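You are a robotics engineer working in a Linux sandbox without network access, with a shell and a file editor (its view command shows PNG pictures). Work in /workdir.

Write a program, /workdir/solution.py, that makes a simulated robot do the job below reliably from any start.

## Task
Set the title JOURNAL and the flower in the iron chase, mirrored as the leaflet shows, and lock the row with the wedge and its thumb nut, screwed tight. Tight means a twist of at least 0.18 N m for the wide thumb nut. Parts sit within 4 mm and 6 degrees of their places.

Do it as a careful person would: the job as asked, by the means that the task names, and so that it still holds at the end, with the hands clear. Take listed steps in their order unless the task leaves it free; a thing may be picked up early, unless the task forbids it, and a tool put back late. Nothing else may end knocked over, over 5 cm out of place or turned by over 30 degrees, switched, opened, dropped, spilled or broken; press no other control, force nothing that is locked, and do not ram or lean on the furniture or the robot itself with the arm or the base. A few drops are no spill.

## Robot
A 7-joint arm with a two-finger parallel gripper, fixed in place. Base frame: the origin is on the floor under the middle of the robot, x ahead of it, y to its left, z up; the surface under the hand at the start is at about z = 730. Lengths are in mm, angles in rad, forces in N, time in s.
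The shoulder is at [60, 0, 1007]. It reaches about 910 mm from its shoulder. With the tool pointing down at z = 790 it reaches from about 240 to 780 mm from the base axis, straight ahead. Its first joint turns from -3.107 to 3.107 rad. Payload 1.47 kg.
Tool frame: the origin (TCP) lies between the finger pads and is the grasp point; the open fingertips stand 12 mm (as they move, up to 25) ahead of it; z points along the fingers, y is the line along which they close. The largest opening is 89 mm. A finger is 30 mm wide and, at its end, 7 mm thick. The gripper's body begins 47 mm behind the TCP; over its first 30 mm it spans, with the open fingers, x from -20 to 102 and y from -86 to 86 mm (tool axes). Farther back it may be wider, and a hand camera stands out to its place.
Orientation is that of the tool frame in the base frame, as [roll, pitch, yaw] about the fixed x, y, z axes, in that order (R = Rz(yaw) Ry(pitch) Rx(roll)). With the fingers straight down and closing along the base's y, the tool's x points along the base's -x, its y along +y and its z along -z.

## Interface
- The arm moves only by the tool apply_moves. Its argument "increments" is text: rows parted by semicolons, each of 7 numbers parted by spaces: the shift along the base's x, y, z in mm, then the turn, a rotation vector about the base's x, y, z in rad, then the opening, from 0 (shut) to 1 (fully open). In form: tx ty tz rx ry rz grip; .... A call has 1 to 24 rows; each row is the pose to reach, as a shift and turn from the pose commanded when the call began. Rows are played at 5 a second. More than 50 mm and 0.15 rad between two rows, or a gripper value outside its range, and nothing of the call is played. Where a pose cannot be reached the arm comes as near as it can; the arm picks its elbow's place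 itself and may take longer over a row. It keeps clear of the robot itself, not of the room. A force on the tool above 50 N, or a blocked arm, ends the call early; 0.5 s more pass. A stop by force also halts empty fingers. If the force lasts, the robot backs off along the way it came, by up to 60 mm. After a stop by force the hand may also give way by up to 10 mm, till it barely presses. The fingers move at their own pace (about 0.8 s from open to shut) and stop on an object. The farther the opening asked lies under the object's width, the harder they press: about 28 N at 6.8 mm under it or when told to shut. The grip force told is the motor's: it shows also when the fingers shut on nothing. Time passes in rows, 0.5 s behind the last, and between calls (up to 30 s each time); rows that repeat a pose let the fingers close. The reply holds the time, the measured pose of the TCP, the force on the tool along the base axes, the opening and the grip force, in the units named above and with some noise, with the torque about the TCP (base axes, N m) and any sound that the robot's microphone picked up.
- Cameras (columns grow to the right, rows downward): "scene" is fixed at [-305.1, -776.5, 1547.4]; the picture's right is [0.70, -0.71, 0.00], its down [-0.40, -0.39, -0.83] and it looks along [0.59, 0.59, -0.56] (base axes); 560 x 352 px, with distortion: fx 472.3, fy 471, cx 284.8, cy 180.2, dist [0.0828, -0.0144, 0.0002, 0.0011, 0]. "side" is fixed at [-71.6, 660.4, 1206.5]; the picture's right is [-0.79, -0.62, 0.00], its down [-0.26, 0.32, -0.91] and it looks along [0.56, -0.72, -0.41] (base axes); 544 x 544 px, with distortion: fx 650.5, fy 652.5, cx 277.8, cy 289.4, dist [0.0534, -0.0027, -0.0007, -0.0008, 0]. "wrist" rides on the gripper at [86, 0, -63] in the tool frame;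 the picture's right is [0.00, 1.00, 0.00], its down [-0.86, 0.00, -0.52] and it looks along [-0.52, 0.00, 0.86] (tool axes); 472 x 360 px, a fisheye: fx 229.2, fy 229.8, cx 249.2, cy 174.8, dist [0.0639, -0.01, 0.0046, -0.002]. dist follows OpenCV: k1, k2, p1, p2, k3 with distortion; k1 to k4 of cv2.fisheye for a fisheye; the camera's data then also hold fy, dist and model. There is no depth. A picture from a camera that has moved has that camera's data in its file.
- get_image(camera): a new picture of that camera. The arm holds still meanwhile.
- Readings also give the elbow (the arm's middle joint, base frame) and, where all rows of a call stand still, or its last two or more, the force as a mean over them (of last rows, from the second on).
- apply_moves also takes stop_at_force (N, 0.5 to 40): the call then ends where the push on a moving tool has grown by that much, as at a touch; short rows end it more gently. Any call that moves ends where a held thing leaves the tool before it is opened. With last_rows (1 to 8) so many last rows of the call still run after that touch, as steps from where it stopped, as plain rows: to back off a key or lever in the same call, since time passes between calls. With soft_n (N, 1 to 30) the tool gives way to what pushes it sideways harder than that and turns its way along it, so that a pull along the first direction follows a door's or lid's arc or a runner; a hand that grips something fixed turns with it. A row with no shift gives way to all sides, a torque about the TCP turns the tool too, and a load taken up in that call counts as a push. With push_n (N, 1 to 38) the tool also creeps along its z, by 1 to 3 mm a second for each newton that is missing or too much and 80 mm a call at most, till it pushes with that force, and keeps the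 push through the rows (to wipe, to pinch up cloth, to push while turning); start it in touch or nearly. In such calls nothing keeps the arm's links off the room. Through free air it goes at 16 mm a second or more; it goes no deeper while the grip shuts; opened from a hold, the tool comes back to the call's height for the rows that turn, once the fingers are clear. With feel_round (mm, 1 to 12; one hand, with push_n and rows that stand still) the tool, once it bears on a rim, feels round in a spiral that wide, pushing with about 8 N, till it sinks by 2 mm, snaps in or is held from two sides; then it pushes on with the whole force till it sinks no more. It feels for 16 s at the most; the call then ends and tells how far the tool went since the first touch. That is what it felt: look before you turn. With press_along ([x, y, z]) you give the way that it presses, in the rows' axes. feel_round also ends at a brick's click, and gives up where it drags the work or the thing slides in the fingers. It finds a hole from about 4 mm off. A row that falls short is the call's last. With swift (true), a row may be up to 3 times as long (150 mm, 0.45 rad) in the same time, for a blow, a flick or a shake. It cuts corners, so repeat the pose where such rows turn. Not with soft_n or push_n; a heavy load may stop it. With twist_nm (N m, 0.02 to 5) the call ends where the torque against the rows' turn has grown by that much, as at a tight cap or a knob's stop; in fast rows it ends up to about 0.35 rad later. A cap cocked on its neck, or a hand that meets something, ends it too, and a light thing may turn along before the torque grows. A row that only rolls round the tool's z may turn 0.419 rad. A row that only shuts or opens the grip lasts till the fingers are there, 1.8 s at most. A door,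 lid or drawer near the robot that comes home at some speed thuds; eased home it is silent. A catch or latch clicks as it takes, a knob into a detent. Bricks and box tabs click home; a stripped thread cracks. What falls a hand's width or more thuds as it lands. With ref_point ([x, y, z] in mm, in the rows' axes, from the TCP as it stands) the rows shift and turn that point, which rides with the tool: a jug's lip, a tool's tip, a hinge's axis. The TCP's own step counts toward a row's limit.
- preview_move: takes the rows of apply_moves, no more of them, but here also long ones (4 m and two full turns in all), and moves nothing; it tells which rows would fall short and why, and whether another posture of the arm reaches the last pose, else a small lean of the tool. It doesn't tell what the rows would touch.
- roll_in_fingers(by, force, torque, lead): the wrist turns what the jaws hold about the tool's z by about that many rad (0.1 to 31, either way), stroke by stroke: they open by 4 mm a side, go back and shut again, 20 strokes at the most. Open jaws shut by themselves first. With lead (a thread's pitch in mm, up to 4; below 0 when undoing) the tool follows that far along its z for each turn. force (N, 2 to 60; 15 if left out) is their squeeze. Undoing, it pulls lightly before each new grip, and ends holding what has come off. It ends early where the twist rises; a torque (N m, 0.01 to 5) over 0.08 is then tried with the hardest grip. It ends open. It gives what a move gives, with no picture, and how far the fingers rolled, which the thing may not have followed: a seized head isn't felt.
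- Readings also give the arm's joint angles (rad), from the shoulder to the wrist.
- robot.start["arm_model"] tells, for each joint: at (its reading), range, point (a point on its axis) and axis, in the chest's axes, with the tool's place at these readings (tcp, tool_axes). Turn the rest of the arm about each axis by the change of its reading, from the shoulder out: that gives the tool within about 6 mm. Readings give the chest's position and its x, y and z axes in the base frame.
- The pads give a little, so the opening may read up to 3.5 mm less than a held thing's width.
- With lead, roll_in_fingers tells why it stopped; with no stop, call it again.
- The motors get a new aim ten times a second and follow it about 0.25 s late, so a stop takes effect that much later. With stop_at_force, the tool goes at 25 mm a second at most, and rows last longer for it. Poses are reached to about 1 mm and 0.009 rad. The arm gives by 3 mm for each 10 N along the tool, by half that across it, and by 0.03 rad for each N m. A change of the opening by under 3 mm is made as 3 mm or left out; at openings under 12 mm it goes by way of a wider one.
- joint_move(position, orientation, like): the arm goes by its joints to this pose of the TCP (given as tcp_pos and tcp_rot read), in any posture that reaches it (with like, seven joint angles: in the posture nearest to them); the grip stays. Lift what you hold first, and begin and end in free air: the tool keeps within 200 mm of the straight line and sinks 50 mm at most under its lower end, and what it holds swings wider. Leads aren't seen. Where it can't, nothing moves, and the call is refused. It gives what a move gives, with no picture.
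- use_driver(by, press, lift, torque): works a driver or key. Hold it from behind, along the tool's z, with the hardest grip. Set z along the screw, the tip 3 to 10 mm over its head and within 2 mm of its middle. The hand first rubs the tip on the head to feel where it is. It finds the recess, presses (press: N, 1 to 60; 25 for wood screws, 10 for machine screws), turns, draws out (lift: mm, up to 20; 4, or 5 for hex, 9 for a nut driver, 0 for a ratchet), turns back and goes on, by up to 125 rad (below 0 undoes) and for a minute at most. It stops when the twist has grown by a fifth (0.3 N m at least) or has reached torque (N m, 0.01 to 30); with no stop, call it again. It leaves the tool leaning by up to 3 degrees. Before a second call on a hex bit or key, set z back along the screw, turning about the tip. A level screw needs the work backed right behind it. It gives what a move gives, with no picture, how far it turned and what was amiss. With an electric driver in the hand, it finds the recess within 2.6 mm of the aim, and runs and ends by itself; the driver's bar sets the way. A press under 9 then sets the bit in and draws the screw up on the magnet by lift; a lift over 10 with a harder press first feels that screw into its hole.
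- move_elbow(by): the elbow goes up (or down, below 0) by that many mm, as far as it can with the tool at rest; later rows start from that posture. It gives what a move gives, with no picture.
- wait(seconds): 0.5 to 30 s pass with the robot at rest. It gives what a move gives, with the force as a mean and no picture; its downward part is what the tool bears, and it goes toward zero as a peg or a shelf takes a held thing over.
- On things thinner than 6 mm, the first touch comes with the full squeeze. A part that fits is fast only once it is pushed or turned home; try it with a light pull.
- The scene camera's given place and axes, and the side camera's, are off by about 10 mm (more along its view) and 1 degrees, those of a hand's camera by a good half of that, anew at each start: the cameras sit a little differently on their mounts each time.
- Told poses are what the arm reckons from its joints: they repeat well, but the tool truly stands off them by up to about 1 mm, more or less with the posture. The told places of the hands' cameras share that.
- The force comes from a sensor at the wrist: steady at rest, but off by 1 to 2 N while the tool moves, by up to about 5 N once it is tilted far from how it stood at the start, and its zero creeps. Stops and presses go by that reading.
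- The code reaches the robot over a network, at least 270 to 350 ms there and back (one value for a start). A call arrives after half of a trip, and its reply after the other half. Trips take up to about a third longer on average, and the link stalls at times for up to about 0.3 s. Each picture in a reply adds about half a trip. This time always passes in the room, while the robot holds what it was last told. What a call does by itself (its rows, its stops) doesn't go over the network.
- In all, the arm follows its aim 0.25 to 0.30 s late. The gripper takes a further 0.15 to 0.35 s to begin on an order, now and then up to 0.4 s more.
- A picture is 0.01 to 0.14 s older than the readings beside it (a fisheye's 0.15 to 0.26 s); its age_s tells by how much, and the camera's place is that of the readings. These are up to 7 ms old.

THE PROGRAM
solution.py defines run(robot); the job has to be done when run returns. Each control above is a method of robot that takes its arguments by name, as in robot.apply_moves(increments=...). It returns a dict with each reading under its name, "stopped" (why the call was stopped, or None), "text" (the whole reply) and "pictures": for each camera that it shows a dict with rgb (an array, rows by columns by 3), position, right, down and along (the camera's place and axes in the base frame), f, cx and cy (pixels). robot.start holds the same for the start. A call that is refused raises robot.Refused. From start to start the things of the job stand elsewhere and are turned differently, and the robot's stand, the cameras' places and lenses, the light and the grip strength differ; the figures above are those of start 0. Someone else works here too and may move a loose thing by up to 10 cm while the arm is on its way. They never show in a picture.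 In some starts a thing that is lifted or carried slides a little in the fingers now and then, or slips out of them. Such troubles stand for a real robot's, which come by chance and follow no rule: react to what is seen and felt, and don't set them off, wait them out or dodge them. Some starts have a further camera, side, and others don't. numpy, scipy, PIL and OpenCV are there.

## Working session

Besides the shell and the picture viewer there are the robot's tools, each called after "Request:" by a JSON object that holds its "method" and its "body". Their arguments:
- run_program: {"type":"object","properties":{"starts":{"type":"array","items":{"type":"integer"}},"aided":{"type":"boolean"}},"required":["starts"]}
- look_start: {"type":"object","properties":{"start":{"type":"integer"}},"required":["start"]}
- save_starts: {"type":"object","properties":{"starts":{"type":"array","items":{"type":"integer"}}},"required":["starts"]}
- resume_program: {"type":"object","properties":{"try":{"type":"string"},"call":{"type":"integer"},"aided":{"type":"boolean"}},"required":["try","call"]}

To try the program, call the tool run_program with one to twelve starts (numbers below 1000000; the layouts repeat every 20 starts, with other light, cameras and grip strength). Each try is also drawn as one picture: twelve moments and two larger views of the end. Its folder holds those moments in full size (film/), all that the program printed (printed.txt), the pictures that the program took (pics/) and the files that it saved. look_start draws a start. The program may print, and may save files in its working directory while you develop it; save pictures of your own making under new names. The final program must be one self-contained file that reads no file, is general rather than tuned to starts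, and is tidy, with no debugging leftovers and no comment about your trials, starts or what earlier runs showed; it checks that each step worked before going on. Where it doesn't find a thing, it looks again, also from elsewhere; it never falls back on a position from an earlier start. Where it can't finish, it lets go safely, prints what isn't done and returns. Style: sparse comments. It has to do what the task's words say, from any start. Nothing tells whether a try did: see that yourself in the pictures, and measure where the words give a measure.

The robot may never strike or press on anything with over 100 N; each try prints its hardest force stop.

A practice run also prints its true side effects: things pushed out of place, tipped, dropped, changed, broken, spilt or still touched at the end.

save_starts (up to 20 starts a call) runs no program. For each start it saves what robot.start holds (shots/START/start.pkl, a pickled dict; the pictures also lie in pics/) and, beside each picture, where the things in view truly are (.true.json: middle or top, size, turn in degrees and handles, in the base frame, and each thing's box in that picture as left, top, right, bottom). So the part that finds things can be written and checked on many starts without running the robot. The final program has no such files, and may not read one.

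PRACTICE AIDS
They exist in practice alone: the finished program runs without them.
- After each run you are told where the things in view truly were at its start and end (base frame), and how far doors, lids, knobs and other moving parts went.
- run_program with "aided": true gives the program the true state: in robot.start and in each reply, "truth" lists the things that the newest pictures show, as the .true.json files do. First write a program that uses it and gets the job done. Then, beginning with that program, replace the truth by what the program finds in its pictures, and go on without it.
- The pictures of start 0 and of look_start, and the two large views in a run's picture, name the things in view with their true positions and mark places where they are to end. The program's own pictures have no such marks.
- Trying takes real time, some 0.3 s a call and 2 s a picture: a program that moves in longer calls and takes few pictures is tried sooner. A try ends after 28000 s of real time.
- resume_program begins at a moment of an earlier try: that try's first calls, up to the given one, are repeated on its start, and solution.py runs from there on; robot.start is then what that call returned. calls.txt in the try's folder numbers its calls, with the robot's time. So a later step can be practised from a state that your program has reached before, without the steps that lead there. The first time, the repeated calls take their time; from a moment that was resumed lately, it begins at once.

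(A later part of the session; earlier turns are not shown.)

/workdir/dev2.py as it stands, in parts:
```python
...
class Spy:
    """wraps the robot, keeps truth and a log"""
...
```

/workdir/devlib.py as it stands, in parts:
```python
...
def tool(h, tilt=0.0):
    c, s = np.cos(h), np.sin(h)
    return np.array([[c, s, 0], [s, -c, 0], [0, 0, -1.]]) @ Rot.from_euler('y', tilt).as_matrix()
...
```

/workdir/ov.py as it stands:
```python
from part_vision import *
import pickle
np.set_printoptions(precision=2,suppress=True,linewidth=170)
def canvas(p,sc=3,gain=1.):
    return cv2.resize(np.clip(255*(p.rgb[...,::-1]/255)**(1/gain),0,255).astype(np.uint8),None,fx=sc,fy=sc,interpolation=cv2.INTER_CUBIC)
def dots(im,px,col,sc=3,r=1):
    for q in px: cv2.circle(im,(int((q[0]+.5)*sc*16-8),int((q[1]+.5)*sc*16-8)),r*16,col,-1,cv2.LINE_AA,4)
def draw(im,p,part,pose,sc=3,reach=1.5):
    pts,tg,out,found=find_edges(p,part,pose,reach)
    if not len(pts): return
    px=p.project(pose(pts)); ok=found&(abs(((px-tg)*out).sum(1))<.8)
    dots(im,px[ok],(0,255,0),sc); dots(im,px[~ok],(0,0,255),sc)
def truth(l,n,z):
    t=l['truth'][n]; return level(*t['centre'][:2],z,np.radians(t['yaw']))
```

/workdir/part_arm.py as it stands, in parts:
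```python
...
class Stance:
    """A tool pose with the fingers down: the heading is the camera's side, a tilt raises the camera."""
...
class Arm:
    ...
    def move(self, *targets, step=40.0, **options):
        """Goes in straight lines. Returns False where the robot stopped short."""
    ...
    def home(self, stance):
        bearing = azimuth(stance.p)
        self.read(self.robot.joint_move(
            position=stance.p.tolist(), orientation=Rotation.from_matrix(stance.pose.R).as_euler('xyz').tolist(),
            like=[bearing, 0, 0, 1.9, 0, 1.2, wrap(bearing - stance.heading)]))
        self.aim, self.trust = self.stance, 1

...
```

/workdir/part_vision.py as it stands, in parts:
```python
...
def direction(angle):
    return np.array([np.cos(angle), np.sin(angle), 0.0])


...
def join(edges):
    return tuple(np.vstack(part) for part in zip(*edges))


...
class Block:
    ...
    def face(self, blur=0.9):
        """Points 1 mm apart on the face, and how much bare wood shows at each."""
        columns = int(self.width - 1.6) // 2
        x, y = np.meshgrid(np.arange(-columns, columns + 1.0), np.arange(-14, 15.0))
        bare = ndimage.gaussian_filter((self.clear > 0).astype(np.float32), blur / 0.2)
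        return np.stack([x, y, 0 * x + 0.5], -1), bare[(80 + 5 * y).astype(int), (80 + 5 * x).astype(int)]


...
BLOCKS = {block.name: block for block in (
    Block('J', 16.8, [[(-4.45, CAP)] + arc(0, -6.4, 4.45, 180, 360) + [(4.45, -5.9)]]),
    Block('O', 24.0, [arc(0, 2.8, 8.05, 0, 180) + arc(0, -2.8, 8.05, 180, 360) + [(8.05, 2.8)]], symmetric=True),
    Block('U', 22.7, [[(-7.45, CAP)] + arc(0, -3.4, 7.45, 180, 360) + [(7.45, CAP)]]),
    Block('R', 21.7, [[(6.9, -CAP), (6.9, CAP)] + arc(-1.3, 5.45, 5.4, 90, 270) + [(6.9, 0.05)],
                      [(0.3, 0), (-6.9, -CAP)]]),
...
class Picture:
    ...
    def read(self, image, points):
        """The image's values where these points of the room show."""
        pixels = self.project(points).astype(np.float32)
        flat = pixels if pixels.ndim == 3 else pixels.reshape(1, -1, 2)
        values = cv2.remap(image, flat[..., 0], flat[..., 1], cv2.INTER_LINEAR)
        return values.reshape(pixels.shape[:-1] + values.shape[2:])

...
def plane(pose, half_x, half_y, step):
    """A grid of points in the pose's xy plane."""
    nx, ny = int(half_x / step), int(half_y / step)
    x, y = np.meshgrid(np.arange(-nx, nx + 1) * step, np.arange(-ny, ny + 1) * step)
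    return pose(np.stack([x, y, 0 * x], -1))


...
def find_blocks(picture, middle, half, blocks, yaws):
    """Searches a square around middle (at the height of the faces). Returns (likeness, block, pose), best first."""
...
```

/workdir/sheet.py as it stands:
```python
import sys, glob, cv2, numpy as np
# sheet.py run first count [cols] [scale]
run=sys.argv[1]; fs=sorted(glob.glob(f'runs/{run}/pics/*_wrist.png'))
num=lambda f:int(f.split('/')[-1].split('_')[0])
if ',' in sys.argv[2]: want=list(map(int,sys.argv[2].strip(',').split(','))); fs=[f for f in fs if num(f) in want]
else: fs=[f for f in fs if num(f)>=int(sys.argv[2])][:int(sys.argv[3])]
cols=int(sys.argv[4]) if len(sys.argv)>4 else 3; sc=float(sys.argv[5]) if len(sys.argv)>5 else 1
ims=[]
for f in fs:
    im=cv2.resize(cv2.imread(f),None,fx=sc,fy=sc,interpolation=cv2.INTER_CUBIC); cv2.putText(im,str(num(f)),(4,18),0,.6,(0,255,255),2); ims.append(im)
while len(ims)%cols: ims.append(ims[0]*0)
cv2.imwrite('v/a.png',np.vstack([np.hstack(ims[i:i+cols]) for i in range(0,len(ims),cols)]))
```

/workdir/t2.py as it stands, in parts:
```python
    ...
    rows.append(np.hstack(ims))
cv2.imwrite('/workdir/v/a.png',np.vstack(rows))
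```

```bash
cd /workdir && cat > t8.py <<'EOF'
from ov import *
import sys
key=lambda n:'ornament' if n=='flower' else n.lower()
ALL=np.radians(np.arange(0,360,10))
rows=[]
for s in sys.argv[1:]:
    log=pickle.load(open(f'runs/006_start{s}/log.pkl','rb')); corr=np.load(f'runs/006_start{s}/corr.npy')[:6]
    for i in (0,1,2,3,4,5,7,13,14,16):
        th=dict(log[3]['truth']); th.update(log[i]['truth'])
        p=Picture(log[i]['pic'],88.8,corr*(i>5)); H=p.eye[2]-756; mid=p.eye-.3*H*direction(p.tool.yaw); mid[2]=756
        if i<4: mid[0]=500
        for sc,b,po in find_blocks(p,mid,230 if i<4 else 150,BLOCKS.values(),ALL):
            tr=th.get(key(b.name)); e=np.linalg.norm(po.p[:2]-tr['centre'][:2]) if tr else 99
            pts,_,n=b.outline; w=p.channels['wood']
            c=p.read(w,po(pts+1.3*n))-p.read(w,po(pts-1.5*n))
            f=np.percentile(c,20)/np.percentile(c,80)
            rows.append((e<22,i,b.name,sc,f,s))
pickle.dump(rows,open(f'v/rows{sys.argv[1]}.pkl','wb'))
EOF
(python3 t8.py 1 2 7 & python3 t8.py 8 9 10; wait); python3 - <<'EOF'
import pickle,numpy as np
rows=pickle.load(open('/workdir/v/rows1.pkl','rb'))+pickle.load(open('/workdir/v/rows8.pkl','rb'))
for far in (True,False):
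  for ok in (True,False):
    for n in 'J O U R N A L flower T E K'.split():
        f=np.array([r[4] for r in rows if r[0]==ok and (r[1]<4)==far and r[2]==n])
        if len(f): print('far' if far else 'near',ok,n,len(f),np.round(np.percentile(f,[0,10,50,90,100]),2))
print([r for r in rows if not r[0] and r[4]>.2])
EOF
```

```text
far True J 10 [-0.16 -0.12  0.28  0.53  0.57]
far True O 10 [0.3  0.39 0.53 0.62 0.7 ]
far True U 9 [0.04 0.15 0.46 0.58 0.61]
far True R 6 [0.45 0.45 0.54 0.64 0.66]
far True N 11 [-0.14  0.16  0.34  0.57  0.57]
far True A 9 [0.05 0.19 0.42 0.51 0.58]
far True L 6 [0.24 0.26 0.41 0.57 0.6 ]
far True flower 8 [0.28 0.37 0.64 0.71 0.71]
far True T 11 [0.18 0.37 0.54 0.63 0.63]
far True E 7 [0.35 0.38 0.51 0.56 0.56]
far True K 11 [0.08 0.16 0.29 0.49 0.58]
far False J 9 [-0.28 -0.01  0.19  0.33  0.46]
far False A 1 [0.26 0.26 0.26 0.26 0.26]
far False L 74 [-0.06  0.02  0.19  0.41  0.71]
far False T 25 [-0.06  0.03  0.17  0.28  0.47]
near True J 6 [0.41 0.43 0.56 0.62 0.63]
near True O 12 [0.48 0.54 0.6  0.72 0.77]
near True U 7 [0.28 0.44 0.64 0.7  0.7 ]
near True R 16 [0.37 0.47 0.67 0.7  0.72]
near True N 5 [0.44 0.49 0.57 0.64 0.67]
near True A 6 [0.27 0.37 0.56 0.69 0.72]
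near True L 18 [0.49 0.58 0.66 0.78 0.85]
near True flower 15 [0.29 0.31 0.44 0.65 0.69]
near True T 6 [0.6  0.66 0.75 0.79 0.82]
near True E 17 [0.41 0.47 0.56 0.7  0.72]
near True K 6 [0.25 0.25 0.33 0.35 0.37]
near False J 2 [-0.09 -0.05  0.1   0.26  0.3 ]
near False L 33 [-0.07  0.    0.2   0.58  0.67]
near False T 4 [-0.01 -0.01  0.04  0.1   0.12]
[(np.False_, 1, 'T', 0.8492158297801864, np.float32(0.25197983), '1'), (np.False_, 2, 'L', 0.8583545363019944, np.float32(0.39186296), '1'), (np.False_, 3, 'L', 0.8405597168300508, np.float32(0.5133831), '1'), (np.False_, 4, 'L', 0.80431595549044, np.float32(0.61209023), '1'), (np.False_, 5, 'L', 0.7650239121476037, np.float32(0.58124334), '1'), (np.False_, 13, 'L', 0.8132601812790856, np.float32(0.25283527), '1'), (np.False_, 0, 'L', 0.8849538631447343, np.float32(0.32590508), '2'), (np.False_, 0, 'T', 0.860573951831356, np.float32(0.3698533), '2'), (np.False_, 1, 'L', 0.8940851709436971, np.float32(0.4543371), '2'), (np.False_, 1, 'T', 0.8299165350637379, np.float32(0.26208115), '2'), (np.False_, 1, 'L', 0.8280694445733069, np.float32(0.20366736), '2'), (np.False_, 2, 'L', 0.8629137851771678, np.float32(0.3522772), '2'), (np.False_, 2, 'T', 0.8599212483609263, np.float32(0.4734899), '2'), (np.False_, 2, 'L', 0.8522985990291557, np.float32(0.5632693), '2'), (np.False_, 2, 'L', 0.7732872051972088, np.float32(0.34001818), '2'), (np.False_, 3, 'L', 0.88488918438323, np.float32(0.44529244), '2'), (np.False_, 14, 'L', 0.7952963432125967, np.float32(0.21007161), '2'), (np.False_, 14, 'L', 0.7685327777658744, np.float32(0.20187443), '2'), (np.False_, 0, 'L', 0.810852781266156, np.float32(0.30416644), '7'), (np.False_, 0, 'T', 0.7938944299392812, np.float32(0.2838423), '7'), (np.False_, 1, 'T', 0.8513076316218792, np.float32(0.22553812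), '7'), (np.False_, 1, 'T', 0.8353221118798405, np.float32(0.26880297), '7'), (np.False_, 1, 'L', 0.8352525991316601, np.float32(0.3983613), '7'), (np.False_, 1, 'L', 0.8210734661330822, np.float32(0.23011792), '7'), (np.False_, 1, 'J', 0.7963552832380252, np.float32(0.28482056), '7'), (np.False_, 2, 'T', 0.8313395339090639, np.float32(0.23541352), '7'), (np.False_, 2, 'L', 0.8311359098929714, np.float32(0.2947001), '7'), (np.False_, 2, 'L', 0.8137190798542917, np.float32(0.2758084), '7'), (np.False_, 2, 'T', 0.8120121672945501, np.float32(0.2453816), '7'), (np.False_, 3, 'L', 0.8336022274223952, np.float32(0.20221066), '7'), (np.False_, 3, 'L', 0.8030447819792147, np.float32(0.33910167), '7'), (np.False_, 4, 'L', 0.7644185980849936, np.float32(0.21388383), '7'), (np.False_, 5, 'L', 0.8582900887430067, np.float32(0.57489896), '7'), (np.False_, 14, 'L', 0.8745962877512343, np.float32(0.34984002), '7'), (np.False_, 0, 'L', 0.9095336316794123, np.float32(0.6524128), '8'), (np.False_, 1, 'L', 0.8481199932368593, np.float32(0.2570338), '8'), (np.False_, 1, 'J', 0.7935177055979996, np.float32(0.3046544), '8'), (np.False_, 2, 'L', 0.86144424353291, np.float32(0.2987154), '8'), (np.False_, 2, 'L', 0.7779859684190201, np.float32(0.23882432), '8'), (np.False_, 3, 'L', 0.9105189126691894, np.float32(0.7073525), '8'), (np.False_, 5, 'L', 0.781882915388896, np.float32(0.37630463), '8'), (np.False_, 14, 'J', 0.8621830076480038, np.float32(0.2958967), '8'), (np.False_, 2, 'L', 0.9286166429521926, np.float32(0.41202596), '9'), (np.False_, 2, 'L', 0.8514612065677656, np.float32(0.30118737), '9'), (np.False_, 2, 'L', 0.8512301435571016, np.float32(0.21483712), '9'), (np.False_, 2, 'L', 0.8236037224071693, np.float32(0.2071769), '9'), (np.False_, 2, 'L', 0.7982269172754374, np.float32(0.24946788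), '9'), (np.False_, 2, 'L', 0.7925866447640001, np.float32(0.3434281), '9'), (np.False_, 3, 'L', 0.8673367798755963, np.float32(0.23596227), '9'), (np.False_, 3, 'T', 0.8247812592244799, np.float32(0.20555156), '9'), (np.False_, 3, 'A', 0.8154864744741284, np.float32(0.26270175), '9'), (np.False_, 3, 'L', 0.7669549732414622, np.float32(0.22507656), '9'), (np.False_, 5, 'L', 0.7833234131348318, np.float32(0.66937387), '9'), (np.False_, 7, 'L', 0.8063680189137044, np.float32(0.30277067), '9'), (np.False_, 14, 'L', 0.8063430493303587, np.float32(0.3357576), '9'), (np.False_, 14, 'L', 0.7738267192384315, np.float32(0.22342013), '9'), (np.False_, 0, 'L', 0.8981101405074146, np.float32(0.40840554), '10'), (np.False_, 1, 'J', 0.8106423278686244, np.float32(0.21750586), '10'), (np.False_, 1, 'J', 0.8049888426670919, np.float32(0.45507848), '10'), (np.False_, 1, 'L', 0.7920591615735277, np.float32(0.23419848), '10'), (np.False_, 1, 'L', 0.7883780533316259, np.float32(0.29176113), '10'), (np.False_, 2, 'L', 0.8855482899706809, np.float32(0.4152075), '10'), (np.False_, 2, 'L', 0.835741094155511, np.float32(0.2429866), '10'), (np.False_, 2, 'L', 0.803043798827193, np.float32(0.3680151), '10'), (np.False_, 4, 'L', 0.820731945828008, np.float32(0.20915045), '10'), (np.False_, 5, 'L', 0.7755754367963883, np.float32(0.67424923), '10'), (np.False_, 7, 'L', 0.8060273624792311, np.float32(0.4123603), '10'), (np.False_, 14, 'L', 0.7744327669064713, np.float32(0.23017137), '10')]
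```

```bash
cd /workdir && cat > t8.py <<'EOF'
from ov import *
import sys
key=lambda n:'ornament' if n=='flower' else n.lower()
ALL=np.radians(np.arange(0,360,10))
rows=[]
for s in sys.argv[1:]:
    log=pickle.load(open(f'runs/006_start{s}/log.pkl','rb')); corr=np.load(f'runs/006_start{s}/corr.npy')[:6]
    for i in (0,3,4,5,7,13,14,16):
        th=dict(log[3]['truth']); th.update(log[i]['truth'])
        p=Picture(log[i]['pic'],88.8,corr*(i>5)); H=p.eye[2]-756; mid=p.eye-.3*H*direction(p.tool.yaw); mid[2]=756
        if i<4: mid[0]=500
        for sc,b,po in find_blocks(p,mid,230 if i<4 else 150,BLOCKS.values(),ALL):
            tr=th.get(key(b.name)); e=np.linalg.norm(po.p[:2]-tr['centre'][:2]) if tr else 99
            rows.append((bool(e<22),i,b.name,sc,s,po,p.read(p.rgb,plane(po,24,24,.5))))
pickle.dump(rows,open(f'v/rows{sys.argv[1]}.pkl','wb'))
EOF
(python3 t8.py 1 2 7 & python3 t8.py 8 9 10; wait); python3 - <<'EOF'
import sys; sys.path.insert(0,'/workdir')
from ov import *
rows=pickle.load(open('/workdir/v/rows1.pkl','rb'))+pickle.load(open('/workdir/v/rows8.pkl','rb'))
sel=[r for r in rows if not r[0] and r[2] in 'LJ']+[r for r in rows if r[0] and r[2] in 'LJ']
ims=[]
for r in sel[:112]:
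    im=np.ascontiguousarray(r[6][::-1,:,::-1].astype(np.uint8)); cv2.putText(im,'%s%s %d %.2f'%(r[2],'+' if r[0] else '-',r[1],r[3]),(1,10),0,.36,(0,255,255),1); ims.append(im)
while len(ims)%14: ims.append(ims[0]*0)
cv2.imwrite('/workdir/v/a.png',np.vstack([np.hstack(ims[i:i+14]) for i in range(0,len(ims),14)]))
EOF
```

```text
(no output)
```

View /workdir/v/a.png

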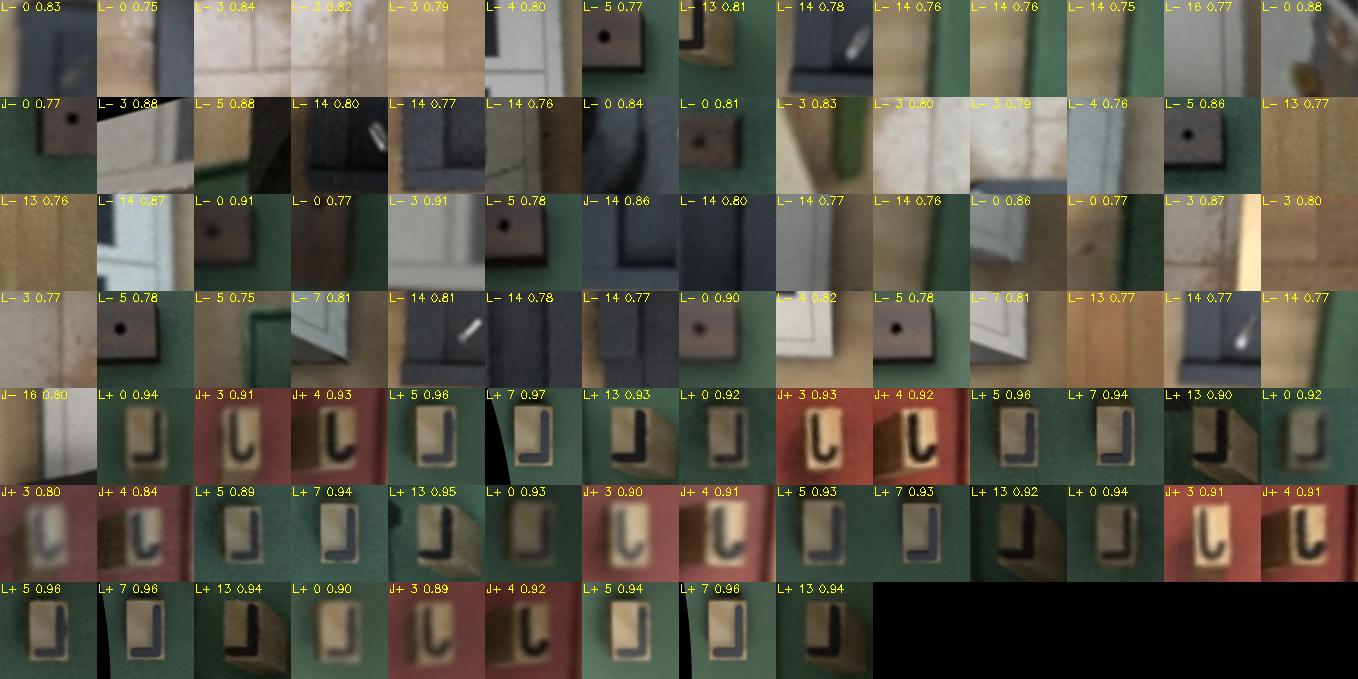

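```bash
cd /workdir && python3 - <<'EOF'
from ov import *
rows=pickle.load(open('/workdir/v/rows1.pkl','rb'))+pickle.load(open('/workdir/v/rows8.pkl','rb'))
F=[]
for ok,i,n,sc,s,po,im in rows:
    pts,bare=BLOCKS[n].face(.9); v=im[(48+2*pts[...,1]).astype(int),(48+2*pts[...,0]).astype(int)]
    w,k=np.median(v[bare>.7],0),np.median(v[bare<.3],0); c=np.array([.5,1,-.8])
    F.append((ok,n,sc,w[2]/w[1],w[0]/w[1],k@c/(w@c),k[0]/k[1]/(w[0]/w[1])))
for ok in (True,False):
    a=np.array([f[2:] for f in F if f[0]==ok and f[1]!='flower']); print(ok,len(a)); print(np.percentile(a,[0,2,10,50,90,98,100],axis=0))
a=np.array([f[2:] for f in F if f[1]=='flower']); print(np.percentile(a,[0,50,100],axis=0))
print([ (f[1],np.round(f[2:],2)) for f in F if not f[0] and f[3]<.86 and f[5]<.7 and f[6]>.6])
EOF
```

```text
True 152
[[0.79 0.7  0.98 0.18 0.83]
 [0.82 0.71 1.02 0.19 0.86]
 [0.88 0.74 1.05 0.23 0.89]
 [0.93 0.78 1.12 0.37 0.96]
 [0.96 0.83 1.21 0.55 1.04]
 [0.98 0.88 1.24 0.64 1.11]
 [0.98 0.93 1.27 0.69 1.24]]
False 73
[[0.75 0.67 0.89 0.24 0.6 ]
 [0.75 0.71 0.89 0.39 0.67]
 [0.76 0.76 0.93 0.46 0.77]
 [0.79 0.97 1.04 0.66 1.  ]
 [0.87 1.08 1.16 0.91 1.07]
 [0.9  1.13 1.24 0.92 1.13]
 [0.91 1.14 1.34 0.94 1.17]]
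[[0.77 0.73 1.05 0.54 1.48]
 [0.88 0.78 1.14 0.58 1.98]
 [0.94 0.85 1.19 0.7  2.79]]
[('L', array([0.81, 0.72, 1.1 , 0.62, 0.68])), ('L', array([0.76, 0.79, 1.11, 0.52, 0.77])), ('L', array([0.76, 0.81, 1.12, 0.49, 0.77])), ('L', array([0.75, 0.78, 1.12, 0.51, 0.74])), ('L', array([0.88, 0.74, 1.2 , 0.24, 0.83])), ('L', array([0.83, 0.73, 1.18, 0.68, 0.9 ])), ('L', array([0.76, 0.79, 1.1 , 0.51, 0.8 ])), ('L', array([0.77, 0.78, 1.16, 0.37, 0.6 ])), ('L', array([0.75, 0.81, 1.05, 0.52, 0.66])), ('L', array([0.77, 0.77, 1.15, 0.49, 0.79]))]
```

```bash
cd /workdir && python3 - <<'EOF'
from ov import *
import json,glob
seen=set()
for s in range(20):
    th=[]
    for f in glob.glob(f'shots/{s}/pics/*.true.json'): th+=json.load(open(f))['things']
    for t in th:
        if t['name'] not in seen: seen.add(t['name']); print(s,t['name'],t['centre'],t['size'],t['foot_top_z'])
    ps=np.array([t['centre'] for t in th if 'block' in t['name'] or 'wedge' in t['name'] or 'nut' in t['name']])
    st=pickle.load(open(f'shots/{s}/start.pkl','rb'))
    print(s,'rmax %.0f rmin %.0f'%(np.hypot(ps[:,0],ps[:,1]).max(),np.hypot(ps[:,0],ps[:,1]).min()),st['tcp_pos'],st['tcp_rot'],[ (t['centre'][:2],t['yaw']) for t in th if 'chase' in t['name']][:1])
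EOF
python3 sheet.py 006_start8 12,15,57, 3 3
```

```text
0 iron type chase [438.0, -97.0, 744.0] [272.0, 72.0, 29.0] [730.0, 759.0]
0 letter j block [466.0, -383.0, 746.0] [17.0, 30.0, 23.0] [734.0, 757.0]
0 letter o block [499.0, 226.0, 746.0] [24.0, 30.0, 23.0] [734.0, 757.0]
0 letter u block [335.0, -258.0, 746.0] [23.0, 30.0, 23.0] [734.0, 757.0]
0 letter r block [489.0, 342.0, 746.0] [22.0, 30.0, 23.0] [734.0, 757.0]
0 letter n block [474.0, -267.0, 746.0] [25.0, 30.0, 23.0] [734.0, 757.0]
0 letter a block [405.0, -262.0, 746.0] [26.0, 30.0, 23.0] [734.0, 757.0]
0 letter l block [419.0, 336.0, 746.0] [19.0, 30.0, 23.0] [734.0, 757.0]
0 flower ornament block [429.0, 220.0, 746.0] [28.0, 30.0, 23.0] [734.0, 757.0]
0 dark wooden wedge [353.0, 289.0, 740.0] [61.0, 30.0, 12.0] [734.0, 746.0]
0 wide thumb nut [328.0, -356.0, 739.0] [26.0, 26.0, 10.0] [734.0, 744.0]
0 green type tray [424.0, 278.0, 734.0] [210.0, 240.0, 9.0] [730.0, 739.0]
0 letter e block [494.0, 284.0, 746.0] [20.0, 30.0, 23.0] [734.0, 757.0]
0 rmax 603 rmin 423 [380.2, 374.9, 1077.3] [-3.141, 0.0, -3.141] [([438.0, -97.0], -19.0)]
1 rmax 764 rmin 550 [335.0, 331.6, 1006.5] [-3.141, 0.0, -3.14] [([606.0, 67.0], -33.0)]
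2 letter k block [441.0, -298.0, 746.0] [27.0, 30.0, 23.0] [734.0, 757.0]
2 letter t block [519.0, -252.0, 746.0] [18.0, 30.0, 23.0] [734.0, 757.0]
2 red type tray [450.0, -241.0, 734.0] [210.0, 240.0, 9.0] [730.0, 739.0]
2 folded blue t-shirt [415.0, -535.0, 761.0] [189.0, 229.0, 21.0] [751.0, 772.0]
2 rmax 634 rmin 427 [443.0, -298.4, 999.5] [3.141, 0.0, -3.141] [([460.0, -16.0], -167.0)]
3 typesetting leaflet [727.0, 106.0, 863.0] [420.0, 193.0, 265.0] [730.0, 995.0]
3 rmax 659 rmin 450 [450.6, -107.0, 1051.7] [-3.141, 0.0, -3.14] [([488.0, 27.0], 80.0)]
4 rmax 715 rmin 534 [474.6, -202.4, 1042.7] [-3.141, 0.0, -3.14] [([594.0, -52.0], 95.0)]
5 rmax 684 rmin 441 [460.5, -55.2, 980.3] [3.141, 0.002, 3.142] [([470.0, -52.0], -95.0)]
6 rmax 614 rmin 426 [401.9, -335.2, 999.6] [3.142, 0.0, -3.141] [([423.0, -12.0], 89.0)]
7 rmax 790 rmin 554 [351.4, -367.2, 1065.1] [3.141, 0.0, -3.14] [([589.0, -68.0], -51.0)]
8 rmax 633 rmin 451 [454.9, -85.4, 1038.3] [-3.141, 0.002, -3.141] [([473.0, 10.0], -175.0)]
9 rmax 734 rmin 509 [460.4, -47.8, 1047.2] [-3.14, 0.0, 3.141] [([541.0, 17.0], 9.0)]
10 rmax 650 rmin 467 [453.3, -282.2, 985.9] [3.141, 0.0, -3.141] [([442.0, 16.0], -29.0)]
11 rmax 688 rmin 393 [391.1, 247.6, 1077.1] [-3.141, 0.0, 3.142] [([463.0, -137.0], 56.0)]
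12 rmax 818 rmin 555 [461.2, -41.8, 1007.3] [-3.142, 0.0, -3.14] [([612.0, -107.0], 157.0)]
13 rmax 783 rmin 551 [462.6, -0.7, 1029.0] [-3.14, 0.0, -3.14] [([589.0, -83.0], -14.0)]
14 rmax 656 rmin 399 [466.7, 259.5, 987.8] [3.141, 0.0, -3.142] [([459.0, -78.0], 158.0)]
15 rmax 708 rmin 511 [370.1, -376.4, 1050.7] [3.142, 0.0, -3.142] [([502.0, -14.0], 18.0)]
16 rmax 740 rmin 495 [325.6, 343.2, 1050.2] [-3.141, 0.0, -3.141] [([577.0, 122.0], -131.0)]
17 rmax 632 rmin 442 [459.0, -62.8, 974.6] [-3.141, 0.0, -3.14] [([501.0, 25.0], -3.0)]
18 rmax 590 rmin 408 [275.8, 231.0, 1017.2] [-3.141, 0.0, -3.14] [([409.0, -14.0], 123.0)]
19 rmax 620 rmin 445 [443.7, -131.8, 1039.6] [3.141, 0.0, -3.14] [([438.0, 54.0], -23.0)]
```

View /workdir/v/a.png

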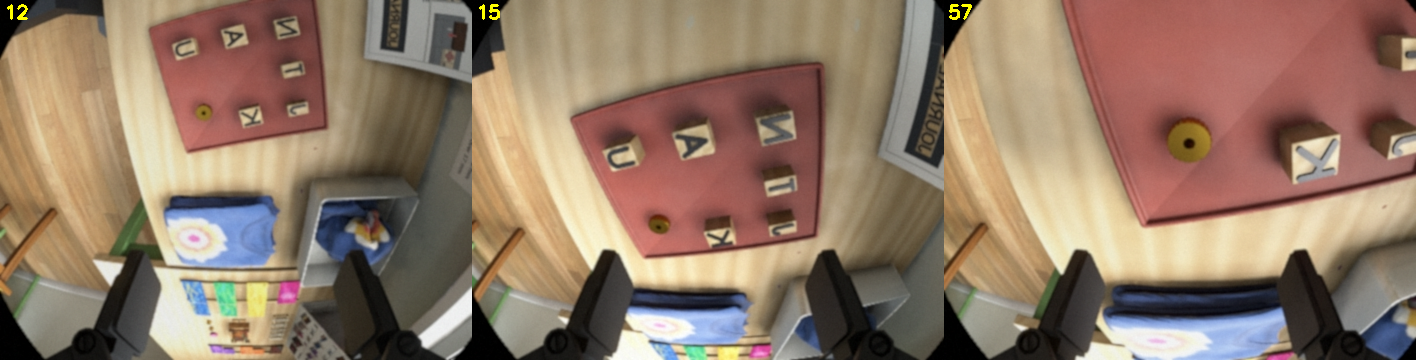

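```bash
cd /workdir && python3 - <<'EOF'
from ov import *
import json,glob
for s in (1,7,12,13,16):
    th={}
    for f in glob.glob(f'shots/{s}/pics/*.true.json'):
        for t in json.load(open(f))['things']: th[t['name']]=t
    print(s,[(k[7] if 'letter' in k else k,t['centre'][:2],t['yaw'],round(np.hypot(*t['centre'][:2]))) for k,t in th.items() if ('block' in k or 'nut' in k or 'wedge' in k) and np.hypot(*t['centre'][:2])>720])
print(pickle.load(open('shots/12/start.pkl','rb'))['arm_model'])
EOF
cat > solution.py <<'EOF'
import sys; sys.path.insert(0, '/workdir')
from part_arm import *
from dev2 import *
def run(robot):
    r = Spy(robot); a = Arm(r)
    a.move(Stance([430, a.aim.p[1], 1080], a.aim.heading)); a.home(Stance([470, -300, 1030], 1.57))
    for z in (773, 850):
      for tilt in (0, .12, .25):
        out = []
        for rad in (770, 785, 800, 815, 830, 845):
            s = Stance([*(rad * direction(-.6))[:2], z], 1.57, tilt)
            spin = Rotation.from_matrix(s.pose.R @ a.aim.pose.R.T).as_rotvec()
            t = r.preview_move(increments=' '.join('%.4f' % v for v in [*(s.p - a.aim.p), *spin, 1]))['text']
            if 'every row' not in t: print(z, tilt, rad, t[:330]); break
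EOF
```

```text
1 [('j', [668.0, -286.0], -83.0, 727), ('r', [674.0, 360.0], -105.0, 764), ('e', [661.0, 303.0], -105.0, 727)]
7 [('j', [668.0, -422.0], -88.0, 790), ('n', [670.0, -306.0], -87.0, 737), ('k', [598.0, -420.0], -88.0, 731)]
12 [('j', [658.0, -486.0], -83.0, 818), ('n', [650.0, -370.0], -82.0, 748)]
13 [('j', [669.0, -406.0], -92.0, 783), ('n', [680.0, -290.0], -91.0, 739)]
16 [('r', [592.0, 444.0], -95.0, 740)]
{'at': [1.38457, 1.08123, -2.05338, 2.09666, 0.90583, 1.68913, 2.26439], 'range': [[-3.05433, 3.05433], [-2.02458, 2.05949], [-3.05433, 3.05433], [-0.05236, 3.15905], [-3.05433, 3.05433], [-1.65806, 3.10669], [-3.05433, 3.05433]], 'point': [[60.0, 0.0, 0.0], [60.0, 0.0, 0.0], [107.9, 254.1, 137.8], [151.5, 234.3, 159.3], [412.5, 16.5, 247.2], [412.5, 16.5, 247.2], [461.1, -41.9, 150.2]], 'axis': [[0.0, 0.0, 1.0], [-0.9827, 0.1851, 0.0], [0.1634, 0.8673, 0.4702], [0.5331, 0.3234, -0.7818], [0.6359, -0.7626, 0.1182], [0.7681, 0.6404, -0.0006], [-0.0004, -0.0004, -1.0]], 'slides': [False, False, False, False, False, False, False], 'tcp': [461.1, -42.0, 0.4], 'tool_axes': [[-1.0, -0.0014, 0.0004], [-0.0014, 1.0, -0.0004], [-0.0004, -0.0004, -1.0]]}
```

Request:
{"method": "run_program", "body": {"starts": [12], "aided": true}}

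```text
start 12: the program ran to its end; ended at 10 s after 9 calls; force stops 0; side effects: none; picture: runs/015_start12/film.png
truly, at the start (base frame, mm): iron type chase middle [612.0, -107.0, 744.0], turned 157.0 degrees; letter j block middle [658.0, -486.0, 746.0], turned -83.0 degrees; letter o block middle [678.0, 118.0, 746.0], turned -85.0 degrees; letter u block middle [510.0, -379.0, 746.0], turned -84.0 degrees; letter r block middle [660.0, 232.0, 746.0], turned -83.0 degrees; letter n block middle [650.0, -370.0, 746.0], turned -82.0 degrees; letter a block middle [580.0, -375.0, 746.0], turned -83.0 degrees; letter l block middle [591.0, 222.0, 746.0], turned -85.0 degrees; flower ornament block middle [609.0, 107.0, 746.0], turned -79.0 degrees; dark wooden wedge middle [528.0, 171.0, 740.0], turned -81.0 degrees; wide thumb nut middle [517.0, -478.0, 739.0], turned -86.0 degrees; green type tray middle [600.0, 165.0, 734.0], turned -81.0 degrees; letter e block middle [669.0, 175.0, 746.0], turned -83.0 degrees
truly, at the end (base frame, mm): iron type chase middle [612.0, -107.0, 744.0], turned 157.0 degrees; letter j block middle [658.0, -486.0, 746.0], turned -83.0 degrees; letter o block middle [678.0, 118.0, 746.0], turned -85.0 degrees; letter u block middle [510.0, -379.0, 746.0], turned -84.0 degrees; letter r block middle [660.0, 232.0, 746.0], turned -83.0 degrees; letter n block middle [650.0, -370.0, 746.0], turned -82.0 degrees; letter a block middle [580.0, -375.0, 746.0], turned -83.0 degrees; letter l block middle [591.0, 222.0, 746.0], turned -85.0 degrees; flower ornament block middle [609.0, 107.0, 746.0], turned -79.0 degrees; dark wooden wedge middle [528.0, 171.0, 740.0], turned -81.0 degrees; wide thumb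 nut middle [517.0, -478.0, 739.0], turned -86.0 degrees; red type tray middle [584.0, -433.0, 734.0], turned -86.0 degrees; letter k block middle [588.0, -490.0, 746.0], turned -83.0 degrees; letter t block middle [654.0, -428.0, 746.0], turned -82.0 degrees
773 0 785 would fall short: row 1 (row 1: the arm is stretched; short by 17.0 mm and 0.0 rad; no clear posture reaches the last pose from here; it does with the tool turned by [-0.192, -0.192, 0.0] rad about the base axes)
773 0.12 770 would fall short: row 1 (row 1: the arm is stretched; short by 22.0 mm and 0.0 rad; no clear posture reaches the last pose from here; it does with the tool turned by [-0.192, -0.192, -0.017] rad about the base axes)
773 0.25 770 would fall short: row 1 (row 1: the arm is stretched; short by 49.0 mm and 0.035 rad; no clear posture reaches the last pose from here; it does with the tool turned by [0.0, -0.506, -0.122] rad about the base axes)
850 0 770 would fall short: row 1 (row 1: the arm is stretched; short by 3.0 mm and 0.0 rad; no clear posture reaches the last pose from here; it does with the tool turned by [0.0, -0.262, 0.0] rad about the base axes)
850 0.12 770 would fall short: row 1 (row 1: the arm is stretched; short by 28.0 mm and 0.017 rad; no clear posture reaches the last pose from here; it does with the tool turned by [0.0, -0.524, -0.07] rad about the base axes)
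850 0.25 770 would fall short: row 1 (row 1: the arm is stretched; short by 53.0 mm and 0.035 rad; no clear posture reaches the last pose from here; it does with the tool turned by [0.0, -0.506, -0.122] rad about the base axes)
```

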